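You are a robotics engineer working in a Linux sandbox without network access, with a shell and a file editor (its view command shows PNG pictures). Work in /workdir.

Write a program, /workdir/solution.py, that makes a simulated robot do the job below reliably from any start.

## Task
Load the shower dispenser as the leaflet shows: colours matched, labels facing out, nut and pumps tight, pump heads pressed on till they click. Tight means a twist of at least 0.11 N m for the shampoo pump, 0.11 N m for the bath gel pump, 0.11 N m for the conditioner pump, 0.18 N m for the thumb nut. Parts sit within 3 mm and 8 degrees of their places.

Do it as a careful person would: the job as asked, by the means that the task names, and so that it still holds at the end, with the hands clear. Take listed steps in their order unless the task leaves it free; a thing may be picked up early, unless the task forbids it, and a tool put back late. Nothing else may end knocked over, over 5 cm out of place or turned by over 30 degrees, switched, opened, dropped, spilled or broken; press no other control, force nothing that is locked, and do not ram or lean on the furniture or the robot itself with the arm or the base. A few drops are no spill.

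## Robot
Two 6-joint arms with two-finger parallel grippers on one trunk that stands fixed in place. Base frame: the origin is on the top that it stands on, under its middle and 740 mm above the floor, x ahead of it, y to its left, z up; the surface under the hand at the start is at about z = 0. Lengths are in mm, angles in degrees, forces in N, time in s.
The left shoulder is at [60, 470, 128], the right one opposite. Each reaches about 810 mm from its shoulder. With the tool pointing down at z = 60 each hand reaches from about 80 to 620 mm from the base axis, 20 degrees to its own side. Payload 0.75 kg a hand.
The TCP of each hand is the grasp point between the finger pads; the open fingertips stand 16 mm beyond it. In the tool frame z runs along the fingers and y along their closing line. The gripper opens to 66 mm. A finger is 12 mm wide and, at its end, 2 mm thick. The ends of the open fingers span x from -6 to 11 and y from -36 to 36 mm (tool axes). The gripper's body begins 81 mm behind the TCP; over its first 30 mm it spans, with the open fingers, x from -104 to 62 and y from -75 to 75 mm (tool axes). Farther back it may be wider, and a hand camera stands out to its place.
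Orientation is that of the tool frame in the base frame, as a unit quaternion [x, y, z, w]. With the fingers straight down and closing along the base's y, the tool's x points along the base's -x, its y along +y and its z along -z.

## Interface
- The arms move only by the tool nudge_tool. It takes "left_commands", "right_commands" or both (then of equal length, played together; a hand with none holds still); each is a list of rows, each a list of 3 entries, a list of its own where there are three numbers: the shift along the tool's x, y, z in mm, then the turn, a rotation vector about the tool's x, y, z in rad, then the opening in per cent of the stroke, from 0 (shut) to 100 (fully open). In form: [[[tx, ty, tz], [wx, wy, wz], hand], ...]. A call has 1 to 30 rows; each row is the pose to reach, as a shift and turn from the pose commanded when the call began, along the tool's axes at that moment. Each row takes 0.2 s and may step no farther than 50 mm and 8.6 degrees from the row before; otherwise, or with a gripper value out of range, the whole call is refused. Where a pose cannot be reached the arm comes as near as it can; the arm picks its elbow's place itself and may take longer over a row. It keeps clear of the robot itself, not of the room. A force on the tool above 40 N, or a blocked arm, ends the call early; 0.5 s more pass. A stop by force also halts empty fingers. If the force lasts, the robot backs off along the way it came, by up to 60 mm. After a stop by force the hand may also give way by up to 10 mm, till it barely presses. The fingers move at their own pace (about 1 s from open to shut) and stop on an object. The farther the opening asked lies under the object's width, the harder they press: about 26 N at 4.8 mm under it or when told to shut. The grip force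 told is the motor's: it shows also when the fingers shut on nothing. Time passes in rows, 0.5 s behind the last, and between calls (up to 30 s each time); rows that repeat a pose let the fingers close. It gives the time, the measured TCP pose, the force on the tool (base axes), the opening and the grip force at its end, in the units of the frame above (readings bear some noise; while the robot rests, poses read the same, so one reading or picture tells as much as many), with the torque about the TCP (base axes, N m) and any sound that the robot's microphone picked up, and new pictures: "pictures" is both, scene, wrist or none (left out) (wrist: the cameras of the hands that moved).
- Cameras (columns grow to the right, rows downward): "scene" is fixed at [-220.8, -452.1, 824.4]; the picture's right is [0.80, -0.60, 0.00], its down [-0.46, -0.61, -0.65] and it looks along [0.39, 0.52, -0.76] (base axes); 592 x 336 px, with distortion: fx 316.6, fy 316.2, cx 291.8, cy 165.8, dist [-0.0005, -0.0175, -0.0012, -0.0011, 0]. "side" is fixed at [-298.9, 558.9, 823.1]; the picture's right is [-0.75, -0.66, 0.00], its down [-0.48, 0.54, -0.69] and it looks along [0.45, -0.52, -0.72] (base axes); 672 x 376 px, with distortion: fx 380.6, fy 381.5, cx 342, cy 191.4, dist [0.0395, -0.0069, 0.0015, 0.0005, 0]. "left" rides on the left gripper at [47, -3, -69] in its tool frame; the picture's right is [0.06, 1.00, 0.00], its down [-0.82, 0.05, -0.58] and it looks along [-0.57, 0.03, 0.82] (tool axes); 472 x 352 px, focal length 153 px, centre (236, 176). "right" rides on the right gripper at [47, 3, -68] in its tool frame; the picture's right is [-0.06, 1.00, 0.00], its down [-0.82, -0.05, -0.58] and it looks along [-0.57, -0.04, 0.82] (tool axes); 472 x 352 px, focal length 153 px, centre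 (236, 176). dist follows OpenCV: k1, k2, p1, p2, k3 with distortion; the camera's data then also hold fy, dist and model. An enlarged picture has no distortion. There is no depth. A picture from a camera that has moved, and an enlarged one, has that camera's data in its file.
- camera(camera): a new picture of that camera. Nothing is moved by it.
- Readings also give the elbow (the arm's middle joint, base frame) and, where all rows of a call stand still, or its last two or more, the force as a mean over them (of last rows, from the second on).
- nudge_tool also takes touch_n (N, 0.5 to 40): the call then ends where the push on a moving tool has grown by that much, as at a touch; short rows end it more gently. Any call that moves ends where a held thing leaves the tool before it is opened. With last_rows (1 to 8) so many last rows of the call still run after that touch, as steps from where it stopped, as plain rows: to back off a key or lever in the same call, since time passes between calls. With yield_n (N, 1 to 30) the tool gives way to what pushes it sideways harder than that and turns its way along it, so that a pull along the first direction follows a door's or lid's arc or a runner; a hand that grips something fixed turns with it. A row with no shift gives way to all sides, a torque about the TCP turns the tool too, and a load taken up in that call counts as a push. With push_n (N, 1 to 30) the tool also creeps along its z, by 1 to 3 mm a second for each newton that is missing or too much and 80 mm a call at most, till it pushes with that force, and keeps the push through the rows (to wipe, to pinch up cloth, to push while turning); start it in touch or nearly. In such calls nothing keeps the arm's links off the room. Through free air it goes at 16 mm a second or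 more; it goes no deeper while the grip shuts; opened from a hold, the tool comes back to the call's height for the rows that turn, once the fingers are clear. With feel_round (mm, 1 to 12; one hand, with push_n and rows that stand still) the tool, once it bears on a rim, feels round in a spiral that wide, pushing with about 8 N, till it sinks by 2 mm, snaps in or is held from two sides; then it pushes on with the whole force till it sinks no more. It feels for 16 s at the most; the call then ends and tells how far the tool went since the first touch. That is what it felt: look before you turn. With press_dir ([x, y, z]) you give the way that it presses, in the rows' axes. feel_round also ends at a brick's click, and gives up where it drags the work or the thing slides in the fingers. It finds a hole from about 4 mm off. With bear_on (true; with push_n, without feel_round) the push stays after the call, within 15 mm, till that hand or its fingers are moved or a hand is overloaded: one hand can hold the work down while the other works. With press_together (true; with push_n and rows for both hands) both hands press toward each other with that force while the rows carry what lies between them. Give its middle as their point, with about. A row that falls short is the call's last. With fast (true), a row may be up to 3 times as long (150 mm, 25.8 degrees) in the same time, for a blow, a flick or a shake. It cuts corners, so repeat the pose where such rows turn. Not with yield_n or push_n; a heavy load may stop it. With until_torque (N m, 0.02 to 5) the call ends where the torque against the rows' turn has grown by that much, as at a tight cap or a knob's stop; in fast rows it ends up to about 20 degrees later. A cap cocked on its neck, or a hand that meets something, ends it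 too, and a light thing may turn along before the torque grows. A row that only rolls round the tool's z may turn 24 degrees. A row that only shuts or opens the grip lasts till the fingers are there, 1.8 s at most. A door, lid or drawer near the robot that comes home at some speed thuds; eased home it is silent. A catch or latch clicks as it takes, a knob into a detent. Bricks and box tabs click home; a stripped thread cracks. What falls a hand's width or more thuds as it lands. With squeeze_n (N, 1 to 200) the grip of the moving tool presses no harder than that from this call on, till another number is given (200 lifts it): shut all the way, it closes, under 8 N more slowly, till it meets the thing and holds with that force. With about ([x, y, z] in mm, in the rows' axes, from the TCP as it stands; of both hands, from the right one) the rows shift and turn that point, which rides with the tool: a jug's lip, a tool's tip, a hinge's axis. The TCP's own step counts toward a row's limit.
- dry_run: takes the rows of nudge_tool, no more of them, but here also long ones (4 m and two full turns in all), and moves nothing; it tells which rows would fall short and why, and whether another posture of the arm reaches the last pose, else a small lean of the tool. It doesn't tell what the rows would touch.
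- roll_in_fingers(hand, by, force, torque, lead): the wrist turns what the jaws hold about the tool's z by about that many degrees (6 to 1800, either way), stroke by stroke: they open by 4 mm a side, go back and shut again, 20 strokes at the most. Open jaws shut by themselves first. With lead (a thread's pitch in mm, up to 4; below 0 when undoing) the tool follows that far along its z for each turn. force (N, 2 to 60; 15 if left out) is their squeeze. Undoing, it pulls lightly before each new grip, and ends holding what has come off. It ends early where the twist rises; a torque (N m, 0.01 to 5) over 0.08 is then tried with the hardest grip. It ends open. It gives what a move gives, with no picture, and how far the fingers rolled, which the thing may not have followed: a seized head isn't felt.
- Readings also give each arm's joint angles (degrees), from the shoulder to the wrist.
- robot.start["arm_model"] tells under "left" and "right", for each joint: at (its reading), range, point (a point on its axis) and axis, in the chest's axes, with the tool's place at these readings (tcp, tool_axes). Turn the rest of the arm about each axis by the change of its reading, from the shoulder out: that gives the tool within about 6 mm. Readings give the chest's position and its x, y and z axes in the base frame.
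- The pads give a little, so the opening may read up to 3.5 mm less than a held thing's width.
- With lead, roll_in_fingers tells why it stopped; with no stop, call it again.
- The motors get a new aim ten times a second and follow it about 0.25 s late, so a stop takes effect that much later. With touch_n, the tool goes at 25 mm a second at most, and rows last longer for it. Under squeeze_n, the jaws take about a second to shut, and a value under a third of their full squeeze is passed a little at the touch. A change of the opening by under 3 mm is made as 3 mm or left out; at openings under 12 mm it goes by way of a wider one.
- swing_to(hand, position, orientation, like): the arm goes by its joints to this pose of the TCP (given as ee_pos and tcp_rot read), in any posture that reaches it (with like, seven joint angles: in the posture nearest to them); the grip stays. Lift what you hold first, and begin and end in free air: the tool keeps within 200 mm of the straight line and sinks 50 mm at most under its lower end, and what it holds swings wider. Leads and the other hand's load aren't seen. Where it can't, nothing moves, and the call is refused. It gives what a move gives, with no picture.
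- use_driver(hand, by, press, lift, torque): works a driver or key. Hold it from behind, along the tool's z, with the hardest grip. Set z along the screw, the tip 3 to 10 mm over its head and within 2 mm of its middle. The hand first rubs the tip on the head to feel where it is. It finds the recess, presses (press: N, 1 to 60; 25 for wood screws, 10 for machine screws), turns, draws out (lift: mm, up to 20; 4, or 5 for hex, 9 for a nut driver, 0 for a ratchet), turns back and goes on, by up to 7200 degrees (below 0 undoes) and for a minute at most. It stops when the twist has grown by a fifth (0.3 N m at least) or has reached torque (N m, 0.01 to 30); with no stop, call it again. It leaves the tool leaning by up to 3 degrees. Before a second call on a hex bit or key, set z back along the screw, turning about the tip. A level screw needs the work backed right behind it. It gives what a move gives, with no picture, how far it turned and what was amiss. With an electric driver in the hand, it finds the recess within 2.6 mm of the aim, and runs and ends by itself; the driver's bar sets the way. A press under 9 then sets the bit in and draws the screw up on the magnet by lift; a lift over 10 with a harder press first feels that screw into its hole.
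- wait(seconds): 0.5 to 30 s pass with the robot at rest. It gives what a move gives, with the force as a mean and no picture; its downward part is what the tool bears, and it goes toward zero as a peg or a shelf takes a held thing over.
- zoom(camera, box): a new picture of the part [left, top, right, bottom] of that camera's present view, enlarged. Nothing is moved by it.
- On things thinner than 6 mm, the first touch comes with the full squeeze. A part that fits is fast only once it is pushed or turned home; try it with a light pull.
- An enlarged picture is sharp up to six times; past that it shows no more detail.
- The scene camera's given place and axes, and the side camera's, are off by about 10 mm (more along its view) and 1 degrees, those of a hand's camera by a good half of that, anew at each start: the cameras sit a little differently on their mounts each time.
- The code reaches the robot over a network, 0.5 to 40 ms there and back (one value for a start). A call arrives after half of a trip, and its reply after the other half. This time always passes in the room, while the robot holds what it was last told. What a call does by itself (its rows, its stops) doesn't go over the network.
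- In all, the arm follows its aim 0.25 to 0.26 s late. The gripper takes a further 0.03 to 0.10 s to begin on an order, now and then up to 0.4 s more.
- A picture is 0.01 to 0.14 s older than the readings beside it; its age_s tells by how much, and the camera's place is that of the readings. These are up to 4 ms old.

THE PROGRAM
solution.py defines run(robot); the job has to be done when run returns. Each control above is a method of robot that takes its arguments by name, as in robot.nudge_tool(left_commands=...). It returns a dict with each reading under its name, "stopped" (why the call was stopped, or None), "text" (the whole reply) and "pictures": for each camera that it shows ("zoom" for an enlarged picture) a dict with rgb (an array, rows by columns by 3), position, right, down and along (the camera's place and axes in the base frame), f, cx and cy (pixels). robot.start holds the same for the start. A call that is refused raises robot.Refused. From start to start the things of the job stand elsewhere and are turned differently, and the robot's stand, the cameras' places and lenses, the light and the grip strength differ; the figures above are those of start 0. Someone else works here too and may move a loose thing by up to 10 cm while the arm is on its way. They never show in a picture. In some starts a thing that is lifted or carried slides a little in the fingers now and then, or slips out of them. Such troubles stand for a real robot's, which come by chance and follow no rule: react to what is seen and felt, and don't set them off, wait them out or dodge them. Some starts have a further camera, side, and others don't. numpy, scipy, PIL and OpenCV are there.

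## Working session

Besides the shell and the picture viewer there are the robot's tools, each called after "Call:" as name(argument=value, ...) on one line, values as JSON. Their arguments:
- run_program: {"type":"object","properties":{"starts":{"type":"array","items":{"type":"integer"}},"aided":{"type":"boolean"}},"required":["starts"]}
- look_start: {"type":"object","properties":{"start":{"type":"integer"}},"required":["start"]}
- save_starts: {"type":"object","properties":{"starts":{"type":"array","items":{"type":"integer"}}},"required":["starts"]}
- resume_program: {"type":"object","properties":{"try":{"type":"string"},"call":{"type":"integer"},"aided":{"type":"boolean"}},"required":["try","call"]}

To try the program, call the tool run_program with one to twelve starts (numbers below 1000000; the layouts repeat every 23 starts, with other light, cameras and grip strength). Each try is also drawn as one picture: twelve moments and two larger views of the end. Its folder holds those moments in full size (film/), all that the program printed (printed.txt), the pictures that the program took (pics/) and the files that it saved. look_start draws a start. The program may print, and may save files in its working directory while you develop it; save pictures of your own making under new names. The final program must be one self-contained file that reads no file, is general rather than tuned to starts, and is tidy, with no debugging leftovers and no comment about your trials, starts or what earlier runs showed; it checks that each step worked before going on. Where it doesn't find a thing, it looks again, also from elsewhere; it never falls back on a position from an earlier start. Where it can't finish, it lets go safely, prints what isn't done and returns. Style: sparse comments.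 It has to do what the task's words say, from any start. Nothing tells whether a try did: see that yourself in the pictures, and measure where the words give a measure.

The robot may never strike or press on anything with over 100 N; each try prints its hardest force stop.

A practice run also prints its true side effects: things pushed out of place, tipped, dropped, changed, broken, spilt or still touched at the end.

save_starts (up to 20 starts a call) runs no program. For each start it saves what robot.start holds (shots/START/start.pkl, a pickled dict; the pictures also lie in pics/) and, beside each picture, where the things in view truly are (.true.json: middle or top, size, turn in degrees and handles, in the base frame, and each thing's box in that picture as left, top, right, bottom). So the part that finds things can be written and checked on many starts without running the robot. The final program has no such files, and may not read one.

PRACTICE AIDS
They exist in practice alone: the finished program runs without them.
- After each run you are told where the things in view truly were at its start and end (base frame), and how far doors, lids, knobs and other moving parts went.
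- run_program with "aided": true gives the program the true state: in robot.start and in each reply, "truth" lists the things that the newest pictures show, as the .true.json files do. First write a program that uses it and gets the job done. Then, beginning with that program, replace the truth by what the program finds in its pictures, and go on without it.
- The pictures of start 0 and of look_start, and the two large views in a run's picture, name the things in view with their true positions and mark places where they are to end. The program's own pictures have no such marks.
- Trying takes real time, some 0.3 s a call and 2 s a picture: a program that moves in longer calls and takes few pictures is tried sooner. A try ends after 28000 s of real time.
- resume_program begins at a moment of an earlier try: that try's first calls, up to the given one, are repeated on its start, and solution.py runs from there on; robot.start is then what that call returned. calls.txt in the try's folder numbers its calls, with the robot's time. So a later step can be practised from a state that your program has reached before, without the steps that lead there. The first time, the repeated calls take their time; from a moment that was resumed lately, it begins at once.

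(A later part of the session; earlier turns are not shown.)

```bash
cd /workdir; cat src/arm.py src/shapes.py
```

```text
from shapes import *


# ---------------------------------------------------------------- arms

UPPER, FORE, HAND, STROKE = np.array([59.55, 0, 300]), 300.0, 199.8, 66.0
LOWEST, HIGHEST = rad([-171, -100, 28, -100, 12, -171]), rad([171, 66, 172, 100, 122, 171])
FRICTION = rad([0.11, 0.7, 0.48, 0.12, 0.14, 0.17])
GIVE = rad([0.5, 0.25, 0.27, 0.5, 0.47, 0.5]) / 1000


class Trouble(Exception):
    pass


def down(yaw, tilt=(0, 0)):
    """Fingers down; tilt is a turn about the tool's x and y."""
    return rz(yaw) @ ry(np.pi) @ rot([tilt[0], tilt[1], 0])


class Arm:
    """Joint readings plus their offsets are q; aim is what the motors were last told."""

    def __init__(self, robot, name):
        self.robot, self.name = robot, name
        self.side = 1 if name == 'left' else -1
        self.shoulder = np.array([60.0, 470.0 * self.side, 128.0])
        s = self.side
        self.mount = self.given_mount = pose([46.6, -3.0 * s, -68.6], Rotation.from_matrix(
            [[0.0597 * s, -0.8165, -0.5743], [0.9982, 0.0488 * s, 0.0345 * s], [0, -0.5752, 0.818]]).as_matrix())
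        self.offset, self.grip, self.lost = np.zeros(6), 100.0, True
        self.held, self.hold, self.turn, self.drift, self.heard = None, pose(), pose(), pose(), ''
        self.table, self.lens = (0.07, 0.19, 4.9), Picture(robot.start['pictures'][name])
        self.read(robot.start)
        self.aim = self.motors.copy()

    def chain(self, q):
        s = -self.side
        R1 = rz(s * q[0])
        R2, R3 = R1 @ ry(q[1]), R1 @ ry(q[1] + q[2])
        R4 = R3 @ rz(s * q[3])
        R6 = R4 @ ry(q[4]) @ rz(s * q[5])
        elbow = self.shoulder + R2 @ UPPER
        wrist = elbow + R3[:, 2] * FORE
        axes = np.array([[0, 0, s], R1[:, 1], R1[:, 1], s * R3[:, 2], R4[:, 1], s * R6[:, 2]])
        return pose(wrist + R6[:, 2] * HAND, R6), axes, np.array([self.shoulder] * 2 + [elbow] + [wrist] * 3)

    def fk(self, q):
        return self.chain(q)[0]

    def jacobian(self, q, point=(0, 0, 0)):
        T, axes, pivots = self.chain(q)
        return np.vstack([np.cross(axes, apply(T, point) - pivots).T, axes.T])

    def ik(self, T):
        s, w = -self.side, T[:3, 3] - T[:3, 2] * HAND - self.shoulder
        a, r, upper, kink = np.arctan2(w[1], w[0]), norm(w[:2]), norm(UPPER), np.arctan2(UPPER[0], UPPER[2])
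        bend = np.arccos(np.clip((w @ w - upper ** 2 - FORE ** 2) / (2 * upper * FORE), -1, 1))
        q2 = np.arctan2(r, w[2]) - np.arctan2(FORE * np.sin(bend), upper + FORE * np.cos(bend)) - kink
        M = (rz(a) @ ry(q2 + bend + kink)).T @ T[:3, :3]
        return np.array([s * a, q2, bend + kink, s * np.arctan2(M[1, 2], M[0, 2]),
                         np.arccos(np.clip(M[2, 2], -1, 1)), s * np.arctan2(M[2, 1], -M[2, 0])])

    def slack(self, T):
        """Degrees by which the joints stay within their working range at this pose."""
        q = self.ik(T)
        return deg(min((q - LOWEST).min(), (HIGHEST - q).min()))

    def sag(self, q):
        T, axes, pivots = self.chain(q)
        levers = np.cross(pivots[3] + 110 * T[:3, 2] - pivots, [0, 0, -1.0])
        return (levers * axes).sum(1) * rad([0, 1.95, 1.55, 3.0, 2.0, 0]) / 1000

    def read(self, reply):
        n = self.name
        q = rad(np.delete(reply[n + '_joint angles'], 2))
        miss = gap(pose(reply[n + '_ee_pos'], Rotation.from_quat(reply[n + '_tcp_rot']).as_matrix()), self.fk(q))
        J, w = self.jacobian(q), 1 / np.square([0.06] * 3 + [rad(0.05)] * 3)
        self.motors = q + np.linalg.solve((J.T * w) @ J + np.eye(6) / rad(0.04) ** 2, (J.T * w) @ miss)
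        self.opening, self.squeeze, self.reply = reply[n + '_opening'], reply[n + '_gripper_force'], reply
        self.heard += str(reply.get('heard') or '')

    @property
    def q(self):
        return self.motors + self.offset

    @property
    def T(self):
        return self.fk(self.q)

    def strain(self):
        """How far each joint is held off its rest."""
        return self.motors - self.sag(self.motors) - self.aim

    def send(self, aims, grip=None, **options):
        """Play motor aims, one a row. A stop leaves the true aim unknown."""
        self.grip = self.grip if grip is None else float(np.clip(grip, 0, 100))
        for k in range(0, len(aims), 30):
            start, rows = inv(self.fk(self.aim)), []
            for q in aims[k:k + 30]:
                D = start @ self.fk(q)
                rows.append([D[:3, 3].round(3).tolist(), rotvec(D[:3, :3]).round(6).tolist(), self.grip])
            self.read(self.robot.nudge_tool(**{self.name + '_commands': rows}, **options))
            self.aim = np.array(q)
            if self.reply['stopped'] or 'out of reach' in self.reply['text']:
                self.lose_aim()
                return False
        return True

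    def must(self, went):
        if not went:
            raise Trouble(f"the {self.name} arm was stopped: {self.reply['stopped'] or 'out of reach'}")

    def set_opening(self, opening):
        return self.send([self.aim], 100 * opening / STROKE)

    def lose_aim(self):
        self.aim, self.lost = self.motors - self.sag(self.motors), True

    def reset_aim(self):
        """In free air: give the motors an absolute aim where the arm stands."""
        if self.lost:
            self.aim = self.motors - self.sag(self.motors)
            T = self.fk(self.aim)
            self.read(self.robot.swing_to(hand=self.name, position=T[:3, 3].round(2).tolist(), like=np.insert(deg(self.aim), 2, 0).tolist(),
                                          orientation=Rotation.from_matrix(T[:3, :3]).as_quat().round(6).tolist()))
            self.lost = False

    def rows_to(self, start, aim, step):
        A, B = self.fk(start), self.fk(aim)
        n = max(1, int(np.ceil(norm(B[:3, 3] - A[:3, 3]) / step)), int(np.ceil(deg(norm(rotvec(A[:3, :3].T @ B[:3, :3]))) / 8.2)))
        return [start + (aim - start) * (k + 1) / n for k in range(n)]

    def follow(self, path, step=40.0, grip=None, **options):
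        """Go through joint postures that lie close together, leading each joint by its friction."""
        aims, last, lead = [self.aim], self.q, -self.strain()
        for q in path:
            lead = np.clip(lead + 2 * (q - last), -FRICTION, FRICTION)
            aims += self.rows_to(aims[-1], q - self.offset - self.sag(q) + lead, step + 8)
            last = q
        return self.send(aims[1:], grip, **options)

    def line(self, goal, step=40.0, start=None):
        """Postures along the straight way to a pose."""
        A = self.T if start is None else start
        d = gap(goal, A)
        n = max(1, int(np.ceil(norm(d[:3]) / step)), int(np.ceil(deg(norm(d[3:])) / 7)))
        return [self.ik(pose(A[:3, 3] + d[:3] * k / n, rot(d[3:] * k / n) @ A[:3, :3])) for k in range(1, n + 1)]

    def move(self, goal, step=40.0, grip=None, **options):
        return self.follow(self.line(goal, step), step, grip, **options)

    def polar(self, T):
        """Bearing, radius and height of the wrist, then the tool's yaw against that bearing and its tilt."""
        w = T[:3, 3] - T[:3, 2] * HAND - self.shoulder
        bearing = np.arctan2(w[1], w[0])
        x, y, z, s = Rotation.from_matrix(down(bearing).T @ T[:3, :3]).as_quat(canonical=True)
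        yaw = -2 * np.arctan2(z, s)
        return np.array([bearing, norm(w[:2]), w[2], yaw, *rotvec(down(bearing + yaw).T @ T[:3, :3])[:2]])

    def unpolar(self, v):
        R = down(v[0] + v[3], v[4:])
        return pose(self.shoulder + rz(v[0]) @ [v[1], 0, v[2]] + R[:, 2] * HAND, R)

    def arc(self, goal, start=None, step=42.0):
        """Postures along a sweep round the shoulder."""
        a, b = self.polar(self.T if start is None else start), self.polar(goal)
        T = [self.unpolar(v) for v in np.linspace(a, b, 7)]
        d = np.array([gap(A, B) for A, B in zip(T, T[1:])])
        n = max(1, int(np.ceil(6 * max(norm(d[:, :3], axis=1).max() / step, deg(norm(d[:, 3:], axis=1).max()) / 7.5))))
        return [self.ik(self.unpolar(v)) for v in np.linspace(a, b, n + 1)[1:]]

    def bearing(self, p):
        return np.arctan2(p[1] - self.shoulder[1], p[0] - self.shoulder[0])

    def raised(self, T, z):
        """The pose lifted to at least that height, and drawn in as far as it must be to reach it."""
        T = shifted(T, [0, 0, max(0, z - T[2, 3])])
        for _ in range(30):
            if self.ik(T)[2] > LOWEST[2]:
                break
            T = shifted(T, rz(self.bearing(T[:3, 3])) @ [-8, 0, 0])
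        return T

    def lean_on(self, q, force, point=(0, 0, 0)):
        """The motors' aim that pushes with this force (base axes) at posture q."""
        torque = self.jacobian(q, point)[:3].T @ force
        return q - self.offset - self.sag(q) + GIVE * torque + FRICTION * np.tanh(torque / 300)

    def rest_at(self, T):
        """Aim the motors, without any lead, at the place and axis of this pose; the last joint stays."""
        q = self.ik(T)
        return self.send(self.rows_to(self.aim, np.r_[(q - self.offset - self.sag(q))[:5], self.aim[5]], 10))

    def roll(self, angle, step=22.0, **options):
        """Turn the last joint alone to this angle; clockwise from above counts up."""
        aim = np.r_[self.aim[:5], -self.side * rad(angle)]
        return self.send(np.linspace(self.aim, aim, 2 + int(deg(abs(aim - self.aim)[5]) / step))[1:], **options)

    @property
    def rolled(self):
        return -self.side * deg(self.motors[5])

    @property
    def twist(self):
        return self.reply[self.name + '_torque'][2]

    def miss(self, goal, point=(0, 0, 0)):
        return gap(goal @ pose(point), self.T @ pose(point))

    def correct(self, goal, point=(0, 0, 0), scale=(0.3, 0.8, 0.7), rows=1):
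        """One fine step; scale is the error that counts sideways, in height and in angle."""
        J, e = self.jacobian(self.q, point), self.miss(goal, point)
        w = 1 / np.square([scale[0], scale[0], scale[1]] + [rad(scale[2])] * 3)
        strain, best = self.strain(), None
        for use in np.ndindex(2, 2, 2, 2, 2, 2):
            k = np.flatnonzero(use)
            dq = np.zeros(6)
            dq[k] = np.linalg.solve((J[:, k].T * w) @ J[:, k] + 1e-6 * np.eye(len(k)), (J[:, k].T * w) @ e)
            scatter = rad(0.07) + 0.12 * np.maximum(FRICTION + np.sign(dq) * strain, 0)
            cost = w @ (e - J @ dq) ** 2 + w @ (J[:, k] ** 2 @ scatter[k] ** 2)
            if best is None or cost < best[0]:
                best = cost, dq
        dq = self.want = best[1]
        lead = np.where(dq == 0, np.clip(-strain, -0.6 * FRICTION, 0.6 * FRICTION),
                        np.sign(dq) * np.clip(-strain * np.sign(dq), 0.9 * FRICTION, 2.2 * FRICTION))
        aim = self.motors + dq - self.sag(self.motors + dq) + lead
        return self.send([self.aim + (aim - self.aim) * (k + 1) / rows for k in range(rows)])

    def settle(self, goal, point=(0, 0, 0), side=0.6, height=1.0, angle=1.2, tries=8):
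        for _ in range(tries):
            e = self.miss(goal, point)
            if norm(e[:2]) < side and abs(e[2]) < height and deg(norm(e[3:])) < angle:
                return True
            if not self.correct(goal, point, (side, height, angle), 1 + int(norm(e[:3]) / 15 + deg(norm(e[3:])) / 5)):
                break
        return False

    def snap(self, P=None, pad=6):
        """A picture of this hand's camera, enlarged round the points if there are any."""
        if P is None:
            return self.picture(self.robot.camera(camera=self.name)['pictures'][self.name])
        self.lens.T, size = self.T @ self.mount, np.array([self.lens.w, self.lens.h])
        uv = np.clip(self.lens.project(P), 0, size)
        half = np.clip((np.ptp(uv, axis=0) / 2 + pad) / size, 1 / 12, 0.5).max() * size
        middle = np.clip((uv.min(0) + uv.max(0)) / 2, half, size - half)
        box = np.clip([middle - half, middle + half], 0, size).ravel().round(2).tolist()
        return self.picture(self.robot.zoom(camera=self.name, box=box)['pictures']['zoom'])

    def picture(self, data):
        pic = Picture(data, self.table)
        pic.arm, pic.motors, pic.opening = self, self.ik(pic.T @ inv(self.given_mount)), self.opening
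        return self.place_picture(pic)

    def place_picture(self, pic):
        """Set the camera's place by the corrected joints and mount."""
        pic.tool = self.fk(pic.motors + self.offset)
        pic.T, pic.fingers = pic.tool @ self.mount, Thing(finger_shape(pic.opening), pic.tool, 'black')
        return pic
from vis import *


# ---------------------------------------------------------------- the parts

PITCH, FLOOR, RIM, SHOULDER, NECK, STUD_X, STUD_TOP, RACK_TOP = 60.0, 8.0, 34.8, 105.5, 126.0, 52.0, 129.0, 114.0


def hole(r, z, at=(0, 0), outline=False):
    return border(ring(r, z, at, 24), (0, 1), (-1, 0), outline)


def base_shape():
    """Origin under the middle pocket; the post stands at +x."""
    wide, long, top, rim, bore, low = 28.0, 88.1, RIM, 23.7, 22.0, RIM - 2.5
    solids = [block(-33, 69.1, -109.7, 109.7, 2, 9, 1), turned([(8.9, 9), (8.9, 113.5)], (STUD_X, 0)),
              turned([(2.8, 113.5), (2.8, STUD_TOP - 0.6), (2.2, STUD_TOP)], (STUD_X, 0))]
    solids += [turned([(4, 9), (4, 10.3)], (x, y)) for x in (-24.8, 60) for y in (-100.3, 100.3)]
    walls = [(bore, wide, 3 - long, long - 3), (3 - wide, wide - 3, PITCH + bore, long), (-wide, wide, bore, PITCH - bore)]
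    for s in 1, -1:
        for box, bevel in zip(walls, (rim - bore) * np.array([[1, 0, 0, 0], [0, 0, 1, 0], [0, 0, 1, -1]])):
            solids.append(Solid(np.vstack([oblong(*box, FLOOR), oblong(*box, low), oblong(*(box + bevel), top)]) * [s, s, 1], False))
    edges = border(ring(8.9, 113.5, (STUD_X, 0))) + border(ring(2.5, STUD_TOP, (STUD_X, 0), 12)) + border(oblong(-wide, wide, -long, long, top, 5))
    for y in -PITCH, 0, PITCH:
        edges += border(oblong(-rim, rim, y - rim, y + rim, top, 2), (0, 1), (-0.8, 0.6))
        edges += border(oblong(-bore, bore, y - bore, y + bore, low, 1.5), (-0.8, 0.6), (-1, 0))
    return Shape(solids, edges)


def bottle_shape():
    """The label is on the -x face."""
    levels = [(0, 1), (1, 0), (101, 0), (103.7, 0.75), (105.7, 2.8), (106.5, 5.6)]
    body = Solid(np.vstack([oblong(i - 21, 21 - i, i - 21, 21 - i, z, max(4.2 - i, 0.5)) for z, i in levels]))
    label = [np.array([-21.05, y, z]) for y, z in ((-16.3, 38.7), (16.3, 38.7), (16.3, 92.3), (-16.3, 92.3))]
    return Shape([body, turned([(11.7, 106.5), (11.7, NECK - 0.7), (11.2, NECK)])],
                 hole(8.9, NECK) + [(a, b, [-1, 0, 0], [-1, 0, 0], False) for a, b in zip(label, label[1:] + label[:1])])


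def yoke_shape():
    """Origin under the middle hole; the tab points to +x."""
    tab = np.array([[20, -20, 5], [64, -11.9, 5], [64, 11.9, 5], [20, 20, 5]])
    loop = np.vstack([oblong(-20, 20, -88, 88, 5, 7.8), tab])
    edges = border(loop, outline=True) + border(loop - [0, 0, 5], (0, -1), (1, 0), True)
    holes = [((0, y), 12.85) for y in (-PITCH, 0, PITCH)] + [((STUD_X, 0), 3.8)]
    for at, r in holes:
        edges += hole(r, 5, at, True) + border(ring(r, 0, at, 24), (0, -1), (-1, 0), True)
    return Shape([block(-20, 20, -88, 88, 0, 5, 7.8, False), Solid(np.vstack([tab, tab - [0, 0, 5]]), False)], edges, holes)


def head_shape():
    """The spout points to -x."""
    spout = [(x, y, z) for x, i in ((-10, 0), (-33, 0), (-34.2, 1)) for y, z, _ in oblong(i - 3.9, 3.9 - i, 13 + i, 19.9 - i, 0, 1.5 - i)]
    return Shape([turned([(12.1, 12.4), (12.6, 12.9), (12.6, 19), (10.6, 21)]), turned([(9.5, 0), (9.5, 12.4)]), Solid(spout)],
                 border(ring(10.6, 21), (0, 1), (0.7, 0.7)))


def finger_shape(opening):
    """Both fingers, in the tool frame."""
    solids, edges = [], []
    for s in 1, -1:
        tip, knuckle, root = ([np.array([2.4 + x, s * (opening / 2 + y), z]) for x, y in ((a, near), (b, far), (-b, far), (-a, near))]
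                              for a, b, near, far, z in ((5.06, 5.06, 0, 1.5, 16), (16, 11.2, 3.07, 14.6, -14), (27, 20, 3.07, 22, -42)))
        solids += [Solid(tip + knuckle, False), Solid(knuckle + root + [p - [0, 0, 28] for p in root], False)]
        inner, outer, front = [0, -s, 0], [0, s, 0.3], [1, 0, 0.3]
        edges += [(tip[1], knuckle[1], front, outer, True), (tip[0], tip[1], front, [0, 0, 1], True),
                  (tip[0], tip[3], inner, [0, 0, 1], True), (tip[3], knuckle[3], inner, [-1, 0, 0.3], True),
                  (tip[0], knuckle[0], inner, front, True)]
    return Shape(solids, edges)


BASE, BOTTLE, YOKE, HEAD = base_shape(), bottle_shape(), yoke_shape(), head_shape()
NUT = Shape([turned([(12.7, 5.2), (13.1, 5.7), (13.1, 14.7), (12.9, 15)]), turned([(7, 0), (7, 5.2)])], hole(3.3, 15) + border(ring(12.9, 15)))
COLLAR = Shape([turned([(15.1, 0), (15.1, 15.6), (14.1, 17)])], border(ring(14.1, 17), (0, 1), (0.7, 0.7)))
STEM = Shape([turned([(3.95, 17), (3.95, 33.2), (3.15, 34)]), turned([(2.45, -103), (2.45, 0)])])
RACK = Shape([block(-21.4, 21.4, -89, 89, 96, RACK_TOP, 1), block(-26, 26, -104, 104, 0, 3, 1)]
             + [block(-19.6, 19.6, y - 3.6, y + 3.6, 3, 96) for y in (-85.5, 85.5)],
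             border(oblong(-21.4, 21.4, -89, 89, RACK_TOP)) + border(oblong(-26, 26, -104, 104, 3)))
HAND_BODY = [block(-20, 20, -72, 72, -92, -70), block(-32, 22, -30, 30, -200, -92),
             block(-110, -30, -22, 22, -145, -95), block(40, 62, -8, 8, -86, -63)]
STAND = Shape([turned([(48, 0), (48, 25), (25, 60), (25, 110)]), Solid(np.vstack([ring(26, 90), ring(30, 600, (-177, 0))]))]
              + [turned(p, (60, y)) for y in (-470, 470) for p in ([(100, 0), (100, 8)], [(62, 0), (62, 165)])])
BEHIND = Shape([Solid([(x, y, z) for x, z in ((150, 0), (285, 270), (500, 270), (500, 0)) for y in (-450, 450)])])


def skin(solids, step):
    """Points along the edges of convex pieces."""
    P = []
    for s in solids:
        for a, b in {tuple(sorted(e)) for f in ConvexHull(s.points).simplices for e in zip(f, np.roll(f, 1))}:
            P.append(np.linspace(s.points[a], s.points[b], 2 + int(norm(s.points[a] - s.points[b]) / step)))
    P = np.vstack(P)
    return P[np.unique((P / step * 2).round(), axis=0, return_index=True)[1]]


@functools.lru_cache
def hand_points(opening):
    fingers = finger_shape(opening).solids
    return np.vstack([skin(fingers[::2], 6), skin(fingers[1::2], 14), skin(HAND_BODY, 20)])
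```

```bash
cd /workdir; cat src/cell.py src/find.py src/calib.py
```

```text
from find import *


# ---------------------------------------------------------------- the work place

COLOURS = {'green': 'shampoo', 'orange': 'bath gel', 'pink': 'conditioner'}
UP, ROUND = np.array([0, 0, 1.0]), list(range(0, 360, 15))
TILTS = (0, -10, 10, -20, 20, -27, 27, -33, 33)
LOOKOUTS = (150, 70, 0), (60, 180, 70), (80, 300, 0), (280, 330, 0), (250, 160, -70)


def kind(shape, width, grips, yaws, pad, level=0.0, white=None, tilts=TILTS, turns=(0,), beside=2.4):
    """grips: points that the pads take, pad mm beyond the TCP; turns: the turns that make no difference."""
    solids = shape.solids + (white.solids if white else [])
    return SimpleNamespace(shape=shape, white=white, whole=Shape(solids, holes=shape.holes), skin=skin(solids, 10), width=width, level=level, turns=turns, grasps=[
        pose(p, down(rad(yaw), (0, rad(tilt)))) @ pose([-beside, 0, -pad]) for p in grips for yaw in yaws for tilt in tilts], pad=pad)


KINDS = {
    'bottle': kind(BOTTLE, 42, [(0, 0, 88)], (90, 270), 8),
    'yoke': kind(YOKE, 40, [(0, y, 2) for y in (-31, 31)], (90, 270), 14, 8, tilts=TILTS[:5]),
    'nut': kind(NUT, 26.4, [(0, 0, 10)], ROUND, 8, tilts=TILTS[:5], turns=ROUND),
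    'pump': kind(COLLAR, 30.4, [(0, 0, 10.5)], ROUND, 9, RACK_TOP, STEM, turns=ROUND),
    'head': kind(HEAD, 25.2, [(0, 0, 17)], [a for a in ROUND if abs((a + 90) % 180 - 90) <= 30], 7),
}


class Part(Thing):
    def __init__(self, sort, tint):
        self.sort, self.kind, self.fitted, self.shots, self.last, self.turned = sort, KINDS[sort], None, [], None, 0.0
        super().__init__(self.kind.whole, None, tint)
        self.name = f"{COLOURS.get(tint, '')} {sort}".strip()

    def lose(self):
        self.last, self.T, self.fitted = self.last if self.T is None else self.T[:3, 3] * [1, 1, 0], None, None

    def pieces(self, T=None):
        T = self.T if T is None else T
        return [Thing(self.kind.shape, T, self.tint)] + ([Thing(self.kind.white, T)] if self.kind.white else [])


class Patch:
    """A low obstacle, known by the spots of the table that it covers."""

    def __init__(self, spots, height):
        self.spots, self.height = np.vstack([spots, [1e4, 1e4]]), height

    def distance(self, P):
        return np.maximum(cKDTree(self.spots).query(P[:, :2])[0] - 1, P[:, 2] - self.height).min()


class Lost(Trouble):
    """A part is not where it was thought to be."""


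class Cell:
    """What stands where, and moving and looking among it."""

    def __init__(self, robot):
        self.robot, self.arms = robot, [Arm(robot, 'left'), Arm(robot, 'right')]
        self.calib = Calibration(self.arms)
        self.parts = {(sort, tint): Part(sort, tint) for sort, tints in (
            ('bottle', COLOURS), ('pump', COLOURS), ('yoke', ['black']), ('head', COLOURS), ('nut', ['brass'])) for tint in tints}
        self.fixed, self.rest, self.active, self.shots = [Thing(STAND, pose())], [], None, []

    @property
    def base(self):
        return Thing(BASE, self.calib.base)

    def things(self, *but):
        """All that is known to stand about, except for the given parts."""
        for p in self.parts.values():
            if p.fitted is not None:
                p.T = self.calib.base @ p.fitted
        held = [a.held for a in self.arms]
        return self.fixed + [self.base] + [p for p in self.parts.values() if p.T is not None and p not in but and p not in held]

    def nearest(self, p):
        return min(self.arms, key=lambda arm: norm(arm.shoulder - p))

    def gaps(self, P, *but):
        """Distance of the points from each obstacle; the last is the space behind the base, where the leaflet stands."""
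        return np.array([t.distance(P) for t in self.things(*but) + self.rest + [Thing(BEHIND, self.calib.base)]])

    def go(self, arm, goal, opening=None):
        """Move over everything that is in the way."""
        if self.active not in (None, arm):
            self.park(self.active)
        self.active = arm
        arm.reset_aim()
        P = hand_points(round(max(arm.opening, opening or 0)))
        if arm.held:
            P = np.vstack([P, apply(arm.hold, arm.held.kind.skin)])
        need = np.minimum(np.minimum(self.gaps(apply(arm.T, P)), self.gaps(apply(goal, P))) - 3, 14)
        far = norm((goal - arm.T)[:2, 3]) > 50
        lowest = NECK + 12 - min(apply(T, P)[:, 2].min() - T[2, 3] for T in (arm.T, goal)) if far else 0
        for z in [lowest] + [z for z in range(90, 361, 30) if z > lowest]:
            stops = [arm.T, arm.raised(arm.T, z), arm.raised(goal, z), goal]
            path = [q for A, B in zip(stops, stops[1:]) if norm(A - B) > 1e-6 for q in arm.arc(B, A)]
            fine = [a + (b - a) * u for a, b in zip([arm.q] + path, path) for u in (0.5, 1)]
            if all(arm.slack(arm.fk(q)) > -3 and (self.gaps(apply(arm.fk(q), P)) > need).all() for q in fine):
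                break
        else:
            raise Trouble('there is no free way')
        if path:
            arm.must(arm.follow(path, grip=opening and 100 * opening / STROKE))

    def park(self, arm):
        self.active = None
        self.go(arm, pose([290, 450 * arm.side, 320], down(0)))
        self.active = None

    def visit(self, arm, target, offset):
        """Bring the hand's camera near target + offset, with the target in its free view."""
        options = []
        for pull, yaw, tilt in itertools.product(range(0, 300, 25), rad(np.arange(-150, 151, 30)), rad([-30, -15, 0, 15])):
            eye = target + offset + rz(arm.bearing(target)) @ [-pull, 0, 0]
            R = down(arm.bearing(eye) + yaw, (0, tilt))
            x, y, z = R.T @ (target - eye)
            cost = (np.arctan2(-x, z) - 0.12) ** 2 / 0.03 + np.arctan2(y, z) ** 2 / 0.2 + (yaw / 2) ** 2 + (tilt / 0.5) ** 2 + pull / 25
            options.append((cost, pose(eye - R @ arm.mount[:3, 3], R)))
        for _, T in sorted(options, key=lambda o: o[0]):
            if arm.slack(T) > 2 and self.gaps(apply(T, hand_points(STROKE)))[:-1].min() > 15:
                return self.go(arm, T, STROKE)
        raise Trouble('there is no place to look from')

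    def tour(self, arm):
        """Go round the lookouts and give a picture from each."""
        for x, y, yaw in LOOKOUTS:
            p = np.array([x, y * arm.side, 320])
            self.go(arm, pose(p, down(arm.bearing(p) + rad(yaw) * arm.side)), STROKE)
            yield arm.snap()

    def calibrate(self, arm):
        shots, close, seen = [], [], False
        for pic in self.tour(arm):
            shots.append(pic)
            arm.table = table_colour([p.rgb for p in shots])
            if len(shots) in (1, 4):
                self.calib.see_fingers(arm.snap(np.array([apply(arm.T, [2, y, 8]) for y in (-42, 42)]), 14))
            seen = self.see_base(arm, close) or seen if seen else self.calib.find_base(arm.place_picture(pic))
        if not seen:
            raise Trouble('the base is not to be seen')
        for offset in (-110, 0, 265), (0, 0, 275), (70, 0, 275):
            self.visit(arm, apply(self.calib.base, [15, 0, 25]), self.calib.base[:3, :3] @ offset)
            shots.append(arm.snap())
            self.see_base(arm, close)
        for pic in shots + close:
            pic.table, pic.masks = arm.table, {}
        self.shots += shots
        return close

    def see_base(self, arm, kept=None):
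        pic = arm.snap(self.base.corners(), 8)
        good = self.calib.see_base(pic, [t for t in self.things() if t.shape is not BASE])
        if good and kept is not None:
            kept.append(pic)
        return good

    def survey(self):
        for arm in self.arms:
            arm.reset_aim()
            arm.must(arm.follow(arm.arc(arm.raised(arm.T, 300))))
            arm.must(arm.follow(arm.arc(pose([290, 450 * arm.side, 320], down(0)))))
        self.read_tags([pic for arm in self.arms for pic in self.calibrate(arm)])
        for pic in self.shots:
            pic.arm.place_picture(pic)
        for part in self.parts.values():
            self.spot(part, self.shots)
        pumps = np.array([p.T[:3, 3] for p in self.parts.values() if p.sort == 'pump' and p.T is not None])
        if len(pumps) > 1:
            along = np.linalg.svd(pumps - pumps.mean(0))[2][0]
            self.fixed.append(Thing(RACK, pose([*pumps.mean(0)[:2], 0], rz(np.arctan2(along[0], -along[1]))), 'wood'))

    def read_tags(self, pics):
        """Which pocket has which colour on its tag."""
        spots = np.array([[(-28, y + dy, z) for dy in (-15, -8, 0, 8, 15) for z in (17, 28)] for y in (PITCH, 0, -PITCH)])
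        hues = np.zeros((3, 2))
        for pic in pics:
            pic.arm.place_picture(pic)
            P, eye = apply(self.calib.base, spots), apply(inv(self.calib.base), pic.eye)
            if in_view(pic, P.reshape(-1, 3)).all():
                hue = np.median(pic.sample(np.dstack(pic.chroma()[:2]), pic.project(P)), 1)
                hues += (hue - hue.mean(0)) * max(0, (-28 - eye[0]) / norm(eye)) ** 2
        usual = {'green': (-0.27, 0.15), 'orange': (0.42, 0.15), 'pink': (0.49, -0.05)}
        order = max(itertools.permutations(COLOURS), key=lambda tints: (hues * [usual[t] for t in tints]).sum())
        if not hues.any():
            raise Trouble('the colour tags are not to be seen')
        self.pocket = dict(zip(order, (PITCH, 0, -PITCH)))

    def spot(self, part, pics):
        T, score = detect(part.pieces()[0], [pose([0, 0, part.kind.level])], pics, self.things(part))
        part.T, part.shots = T if score > 0.18 else None, list(pics)
        return part.T is not None

    def locate(self, part):
        """Search for a missing part, first round where it was last and then everywhere."""
        if part.T is not None:
            return
        pics, arms = [], self.arms
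        if part.last is not None:
            arms = sorted(arms, key=lambda arm: norm(arm.shoulder - part.last))
            for offset in (0, 0, 320), (-100, 40, 290), (90, -40, 290):
                self.visit(arms[0], part.last, np.array(offset))
                pics.append(arms[0].snap())
            if self.spot(part, pics):
                return
        for arm in arms:
            pics += self.tour(arm)
            if self.spot(part, pics):
                return
        raise Trouble(f'the {part.name} is not to be found')

    def look(self, arm, part, cov, rough=False):
        """Measure a part afresh, given how far off it may be."""
        pivot = apply(part.T, part.kind.shape.points.mean(0))
        pic = arm.snap(part.pieces()[0].corners(), 10 if rough else 5)
        others = [pic.fingers] + [t for t in self.things(part) if norm(t.T[:2, 3] - pivot[:2]) < 220]
        cov = cov + self.calib.doubt(pic, pivot)
        found = fit(part.pieces(), [pic], cov, pivot, others, rough)
        T = found.move @ part.T
        if found.share < 0.5 or (contrast(part.pieces(T)[0], pic, others[1:]) or 0) < 0.15:
            raise Lost(f'the {part.name} is not where it was')
        part.T = T
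        return pic
from calib import *


# ---------------------------------------------------------------- finding things

def contrast(thing, pic, others=()):
    """How well the thing's colour fills its outline and ends there."""
    P, normal, outer = outline(thing, pic, [pic.fingers, *others], 1.5)
    if outer.sum() < 8:
        return None
    uv, normal, m = pic.project(P[outer])[None], normal[outer], pic.mask(thing.tint)
    reach = max(1.5, 0.14 * norm(uv[0].std(0)))
    return float((pic.sample(m, uv - reach * normal) - pic.sample(m, uv + reach * normal)).mean())


def in_view(pic, P, others=()):
    ok = pic.inside(pic.project(P), 5)
    for other in [pic.fingers, *others]:
        if ok.any():
            ok[ok] = ~other.hides(pic.eye, P[ok], 2)
    return ok


def candidates(thing, rest, pics, others):
    """Poses, resting so, that put the thing on a patch of its colour in most pictures."""
    P = apply(rest, thing.shape.cloud(70))
    core, size = P.mean(0), np.sqrt(2 * P.var(0).sum())
    spots = []
    for pic in pics:
        _, _, stats, middles = cv2.connectedComponentsWithStats(np.uint8(pic.mask(thing.tint) > 0.42))
        p = pic.on_level(middles[1:], core[2])
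        area = stats[1:, 4] / (pic.f * size / np.maximum((p - pic.eye) @ pic.T[:3, 2], 1)) ** 2
        p = p[(area > 0.2) & (area < 6) & (norm(p - pic.eye, axis=1) < 650) & (stats[1:, 4] > 5)]
        spots += list(p[in_view(pic, p, others)])
    if not spots:
        return
    spots, count = np.array(spots), len(P)
    P = np.vstack([P, apply(rest, thing.shape.cloud(50, 12, 24))])
    turns = np.array([rz(a) for a in rad(np.arange(0, 360, 15))])
    Q = spots[:, None, None] + ((P - core) @ turns.transpose(0, 2, 1))[None]
    cover, seen = np.zeros(Q.shape[:2]), np.full(len(spots), 0.7)
    for pic in pics:
        weight = in_view(pic, spots, others) * (350 / np.maximum(norm(spots - pic.eye, axis=1), 350)) ** 3
        m = pic.sample(pic.mask(thing.tint), pic.project(Q).reshape(len(spots), -1, 2)).reshape(Q.shape[:3])
        cover, seen = cover + weight[:, None] * (m[..., :count].mean(2) - 0.8 * m[..., count:].mean(2)), seen + weight
    cover /= seen[:, None]
    for _ in range(4):
        i, k = np.unravel_index(cover.argmax(), cover.shape)
        if cover[i, k] > 0.08:
            yield pose(spots[i] - turns[k] @ core, turns[k]) @ rest, spots[i], size
        cover[norm(spots - spots[i], axis=1) < size] = 0


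def detect(thing, rests, pics, others=(), allowed=lambda T: True):
    """The likeliest pose of a thing among its ways of resting, and a score for it (0 to 1)."""
    best = None, 0.0
    for T, spot, size in (c for rest in rests for c in candidates(thing, rest, pics, others)):
        near = sorted((p for p in pics if in_view(p, spot[None], others)[0]), key=lambda p: norm(p.eye - spot))[:4]
        x, _ = rough_fit([thing.at(T)], near, spread(3 + size / 6, 2, 0.3, 14), spot, others, 200)
        T = motion(x, spot) @ T
        scores = [c for c in (contrast(thing.at(T), p, others) for p in near) if c is not None]
        score = sum(scores) / (len(scores) + 0.5)
        if score > best[1] and allowed(T):
            best = T, score
    return best
from arm import *


# ---------------------------------------------------------------- calibration

class Calibration:
    """Joint offsets and camera mounts of both arms, and the base's place, from views of base and fingers."""

    def __init__(self, arms):
        self.arms, self.views, self.x = arms, [], np.zeros(27)
        self.prior = np.diag(np.square(np.r_[np.tile(np.r_[rad([2.0] * 6), 4, 4, 6, rad([0.7] * 3)], 2), 500, 500, 3]))
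        self.cov = self.prior

    @property
    def base(self):
        return pose([*self.x[24:26], 0], rz(self.x[26]))

    def rates(self, pic, pivot, joints=True, base=False):
        """How a point that is fixed in the picture moves with each unknown."""
        H, k = np.zeros((6, 27)), 12 * self.arms.index(pic.arm)
        if joints:
            H[:, k:k + 6] = pic.arm.jacobian(pic.motors + pic.arm.offset, apply(inv(pic.tool), pivot))
        H[:, k + 6:k + 12] = lever(pivot - pic.eye) @ np.kron(np.eye(2), pic.T[:3, :3])
        if base:
            H[:, 24:] = -lever(pivot - self.base[:3, 3])[:, [0, 1, 5]]
        return H

    def play(self, H):
        return H[:, np.r_[0:6, 12:18]] @ H[:, np.r_[0:6, 12:18]].T * rad(0.1) ** 2 + spread(0.25, 0.25, 0.08, 0.08)

    def doubt(self, pic, pivot, **options):
        """Covariance of where a known thing appears to be in this picture."""
        H = self.rates(pic, pivot, **options)
        return H @ self.cov @ H.T + self.play(H)

    def add(self, pic, T, found, fingers=False):
        T = found.move @ T
        self.views.append((pic, inv(pic.T) @ T, apply(inv(T), found.pivot + found.x[:3]), found.info, fingers))
        for _ in range(3):
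            A = np.linalg.inv(self.prior)
            b = -A @ np.r_[self.x[:24], 0, 0, 0]
            for pic, seen, point, info, fingers in self.views:
                pic.arm.place_picture(pic)
                seen, known = pic.T @ seen @ pose(point), (pic.tool if fingers else self.base) @ pose(point)
                H, miss = self.rates(pic, seen[:3, 3], not fingers, not fingers), gap(seen, known)
                W = np.linalg.solve(np.eye(6) + info @ self.play(H), info)
                W = W / (1 + miss @ W @ miss / 30) if _ else W
                A, b = A + H.T @ W @ H, b - H.T @ W @ miss
            self.cov = np.linalg.inv(A)
            self.x += self.cov @ b
            for arm, x in zip(self.arms, self.x[:24].reshape(2, 12)):
                arm.offset, arm.mount = x[:6].copy(), arm.given_mount @ pose(x[6:9], rot(x[9:]))
        for view in self.views:
            view[0].arm.place_picture(view[0])

    def see_fingers(self, pic):
        pivot = apply(pic.tool, [0, 0, 12])
        found = fit([pic.fingers], [pic], self.doubt(pic, pivot, joints=False), pivot, rough=True)
        if found.share > 0.6:
            self.add(pic, pic.tool, found, True)
        return found.share > 0.6

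    def see_base(self, pic, others=(), least=0.6):
        pivot = apply(self.base, [15, 0, 25])
        cov = 2 * self.doubt(pic, pivot, base=True)
        found = fit([Thing(BASE, self.base)], [pic], cov, pivot, [pic.fingers, *others], rough=np.trace(cov[:3, :3]) > 25)
        good = found.share > least and found.count > 150
        if good:
            self.add(pic, self.base, found)
        return good

    def find_base(self, pic):
        found, T = search_base(pic)
        good = found.share > 0.82 and found.count > 150
        if good:
            if not any(not view[4] for view in self.views):
                self.x[24:] = *(found.move @ T)[:2, 3], heading(found.move @ T)
            self.add(pic, T, found)
        return good


def search_base(pic):
    """Match the pockets' rims over the whole picture; gives the best fit and the pose that it started from."""
    grid = np.stack(np.meshgrid(np.arange(-120, 440, 2.0), np.arange(-360, 360, 2.0), RIM), -1)[:, :, 0]
    uv = pic.project(grid)
    field = edge_field(pic.sample(pic.rgb, uv), 1.2) * np.float32(pic.inside(uv))[..., None]
    rims = np.array([e[:6] for e in BASE.edges if abs(e[2] - RIM) < 1]).reshape(-1, 2, 3)[..., :2]
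    scores = []
    for yaw in rad(np.arange(0, 180, 4)):
        for scale in 0.46, 0.5, 0.54:
            template = np.zeros((111, 111, 2), np.float32)
            for a, b in rims @ rz(yaw)[:2, :2].T * scale + 55:
                turn = 2 * np.arctan2(*(b - a)[::-1])
                cv2.line(template, a.round().astype(int), b.round().astype(int), (-np.cos(turn), -np.sin(turn)))
            _, score, _, (u, v) = cv2.minMaxLoc(cv2.matchTemplate(field, template, cv2.TM_CCORR))
            scores.append((score / norm(template, axis=2).sum(), yaw, scale, grid[v + 55, u + 55]))
    _, yaw, scale, p = max(scores, key=lambda s: s[0])
    p, fits = pic.eye + (p - pic.eye) * 0.5 / scale, []
    for flip in 0, np.pi:
        T, A = pose(p - [0, 0, RIM], rz(yaw + flip)), lever(p - pic.eye)
        cov = spread(2, 2, 3, 2) + np.pad(np.outer(p - pic.eye, p - pic.eye) * 0.03 ** 2, (0, 3))
        fits.append((fit([Thing(BASE, T)], [pic], cov, p, [pic.fingers], rough=True), T))
    return max(fits, key=lambda f: f[0].share)
```

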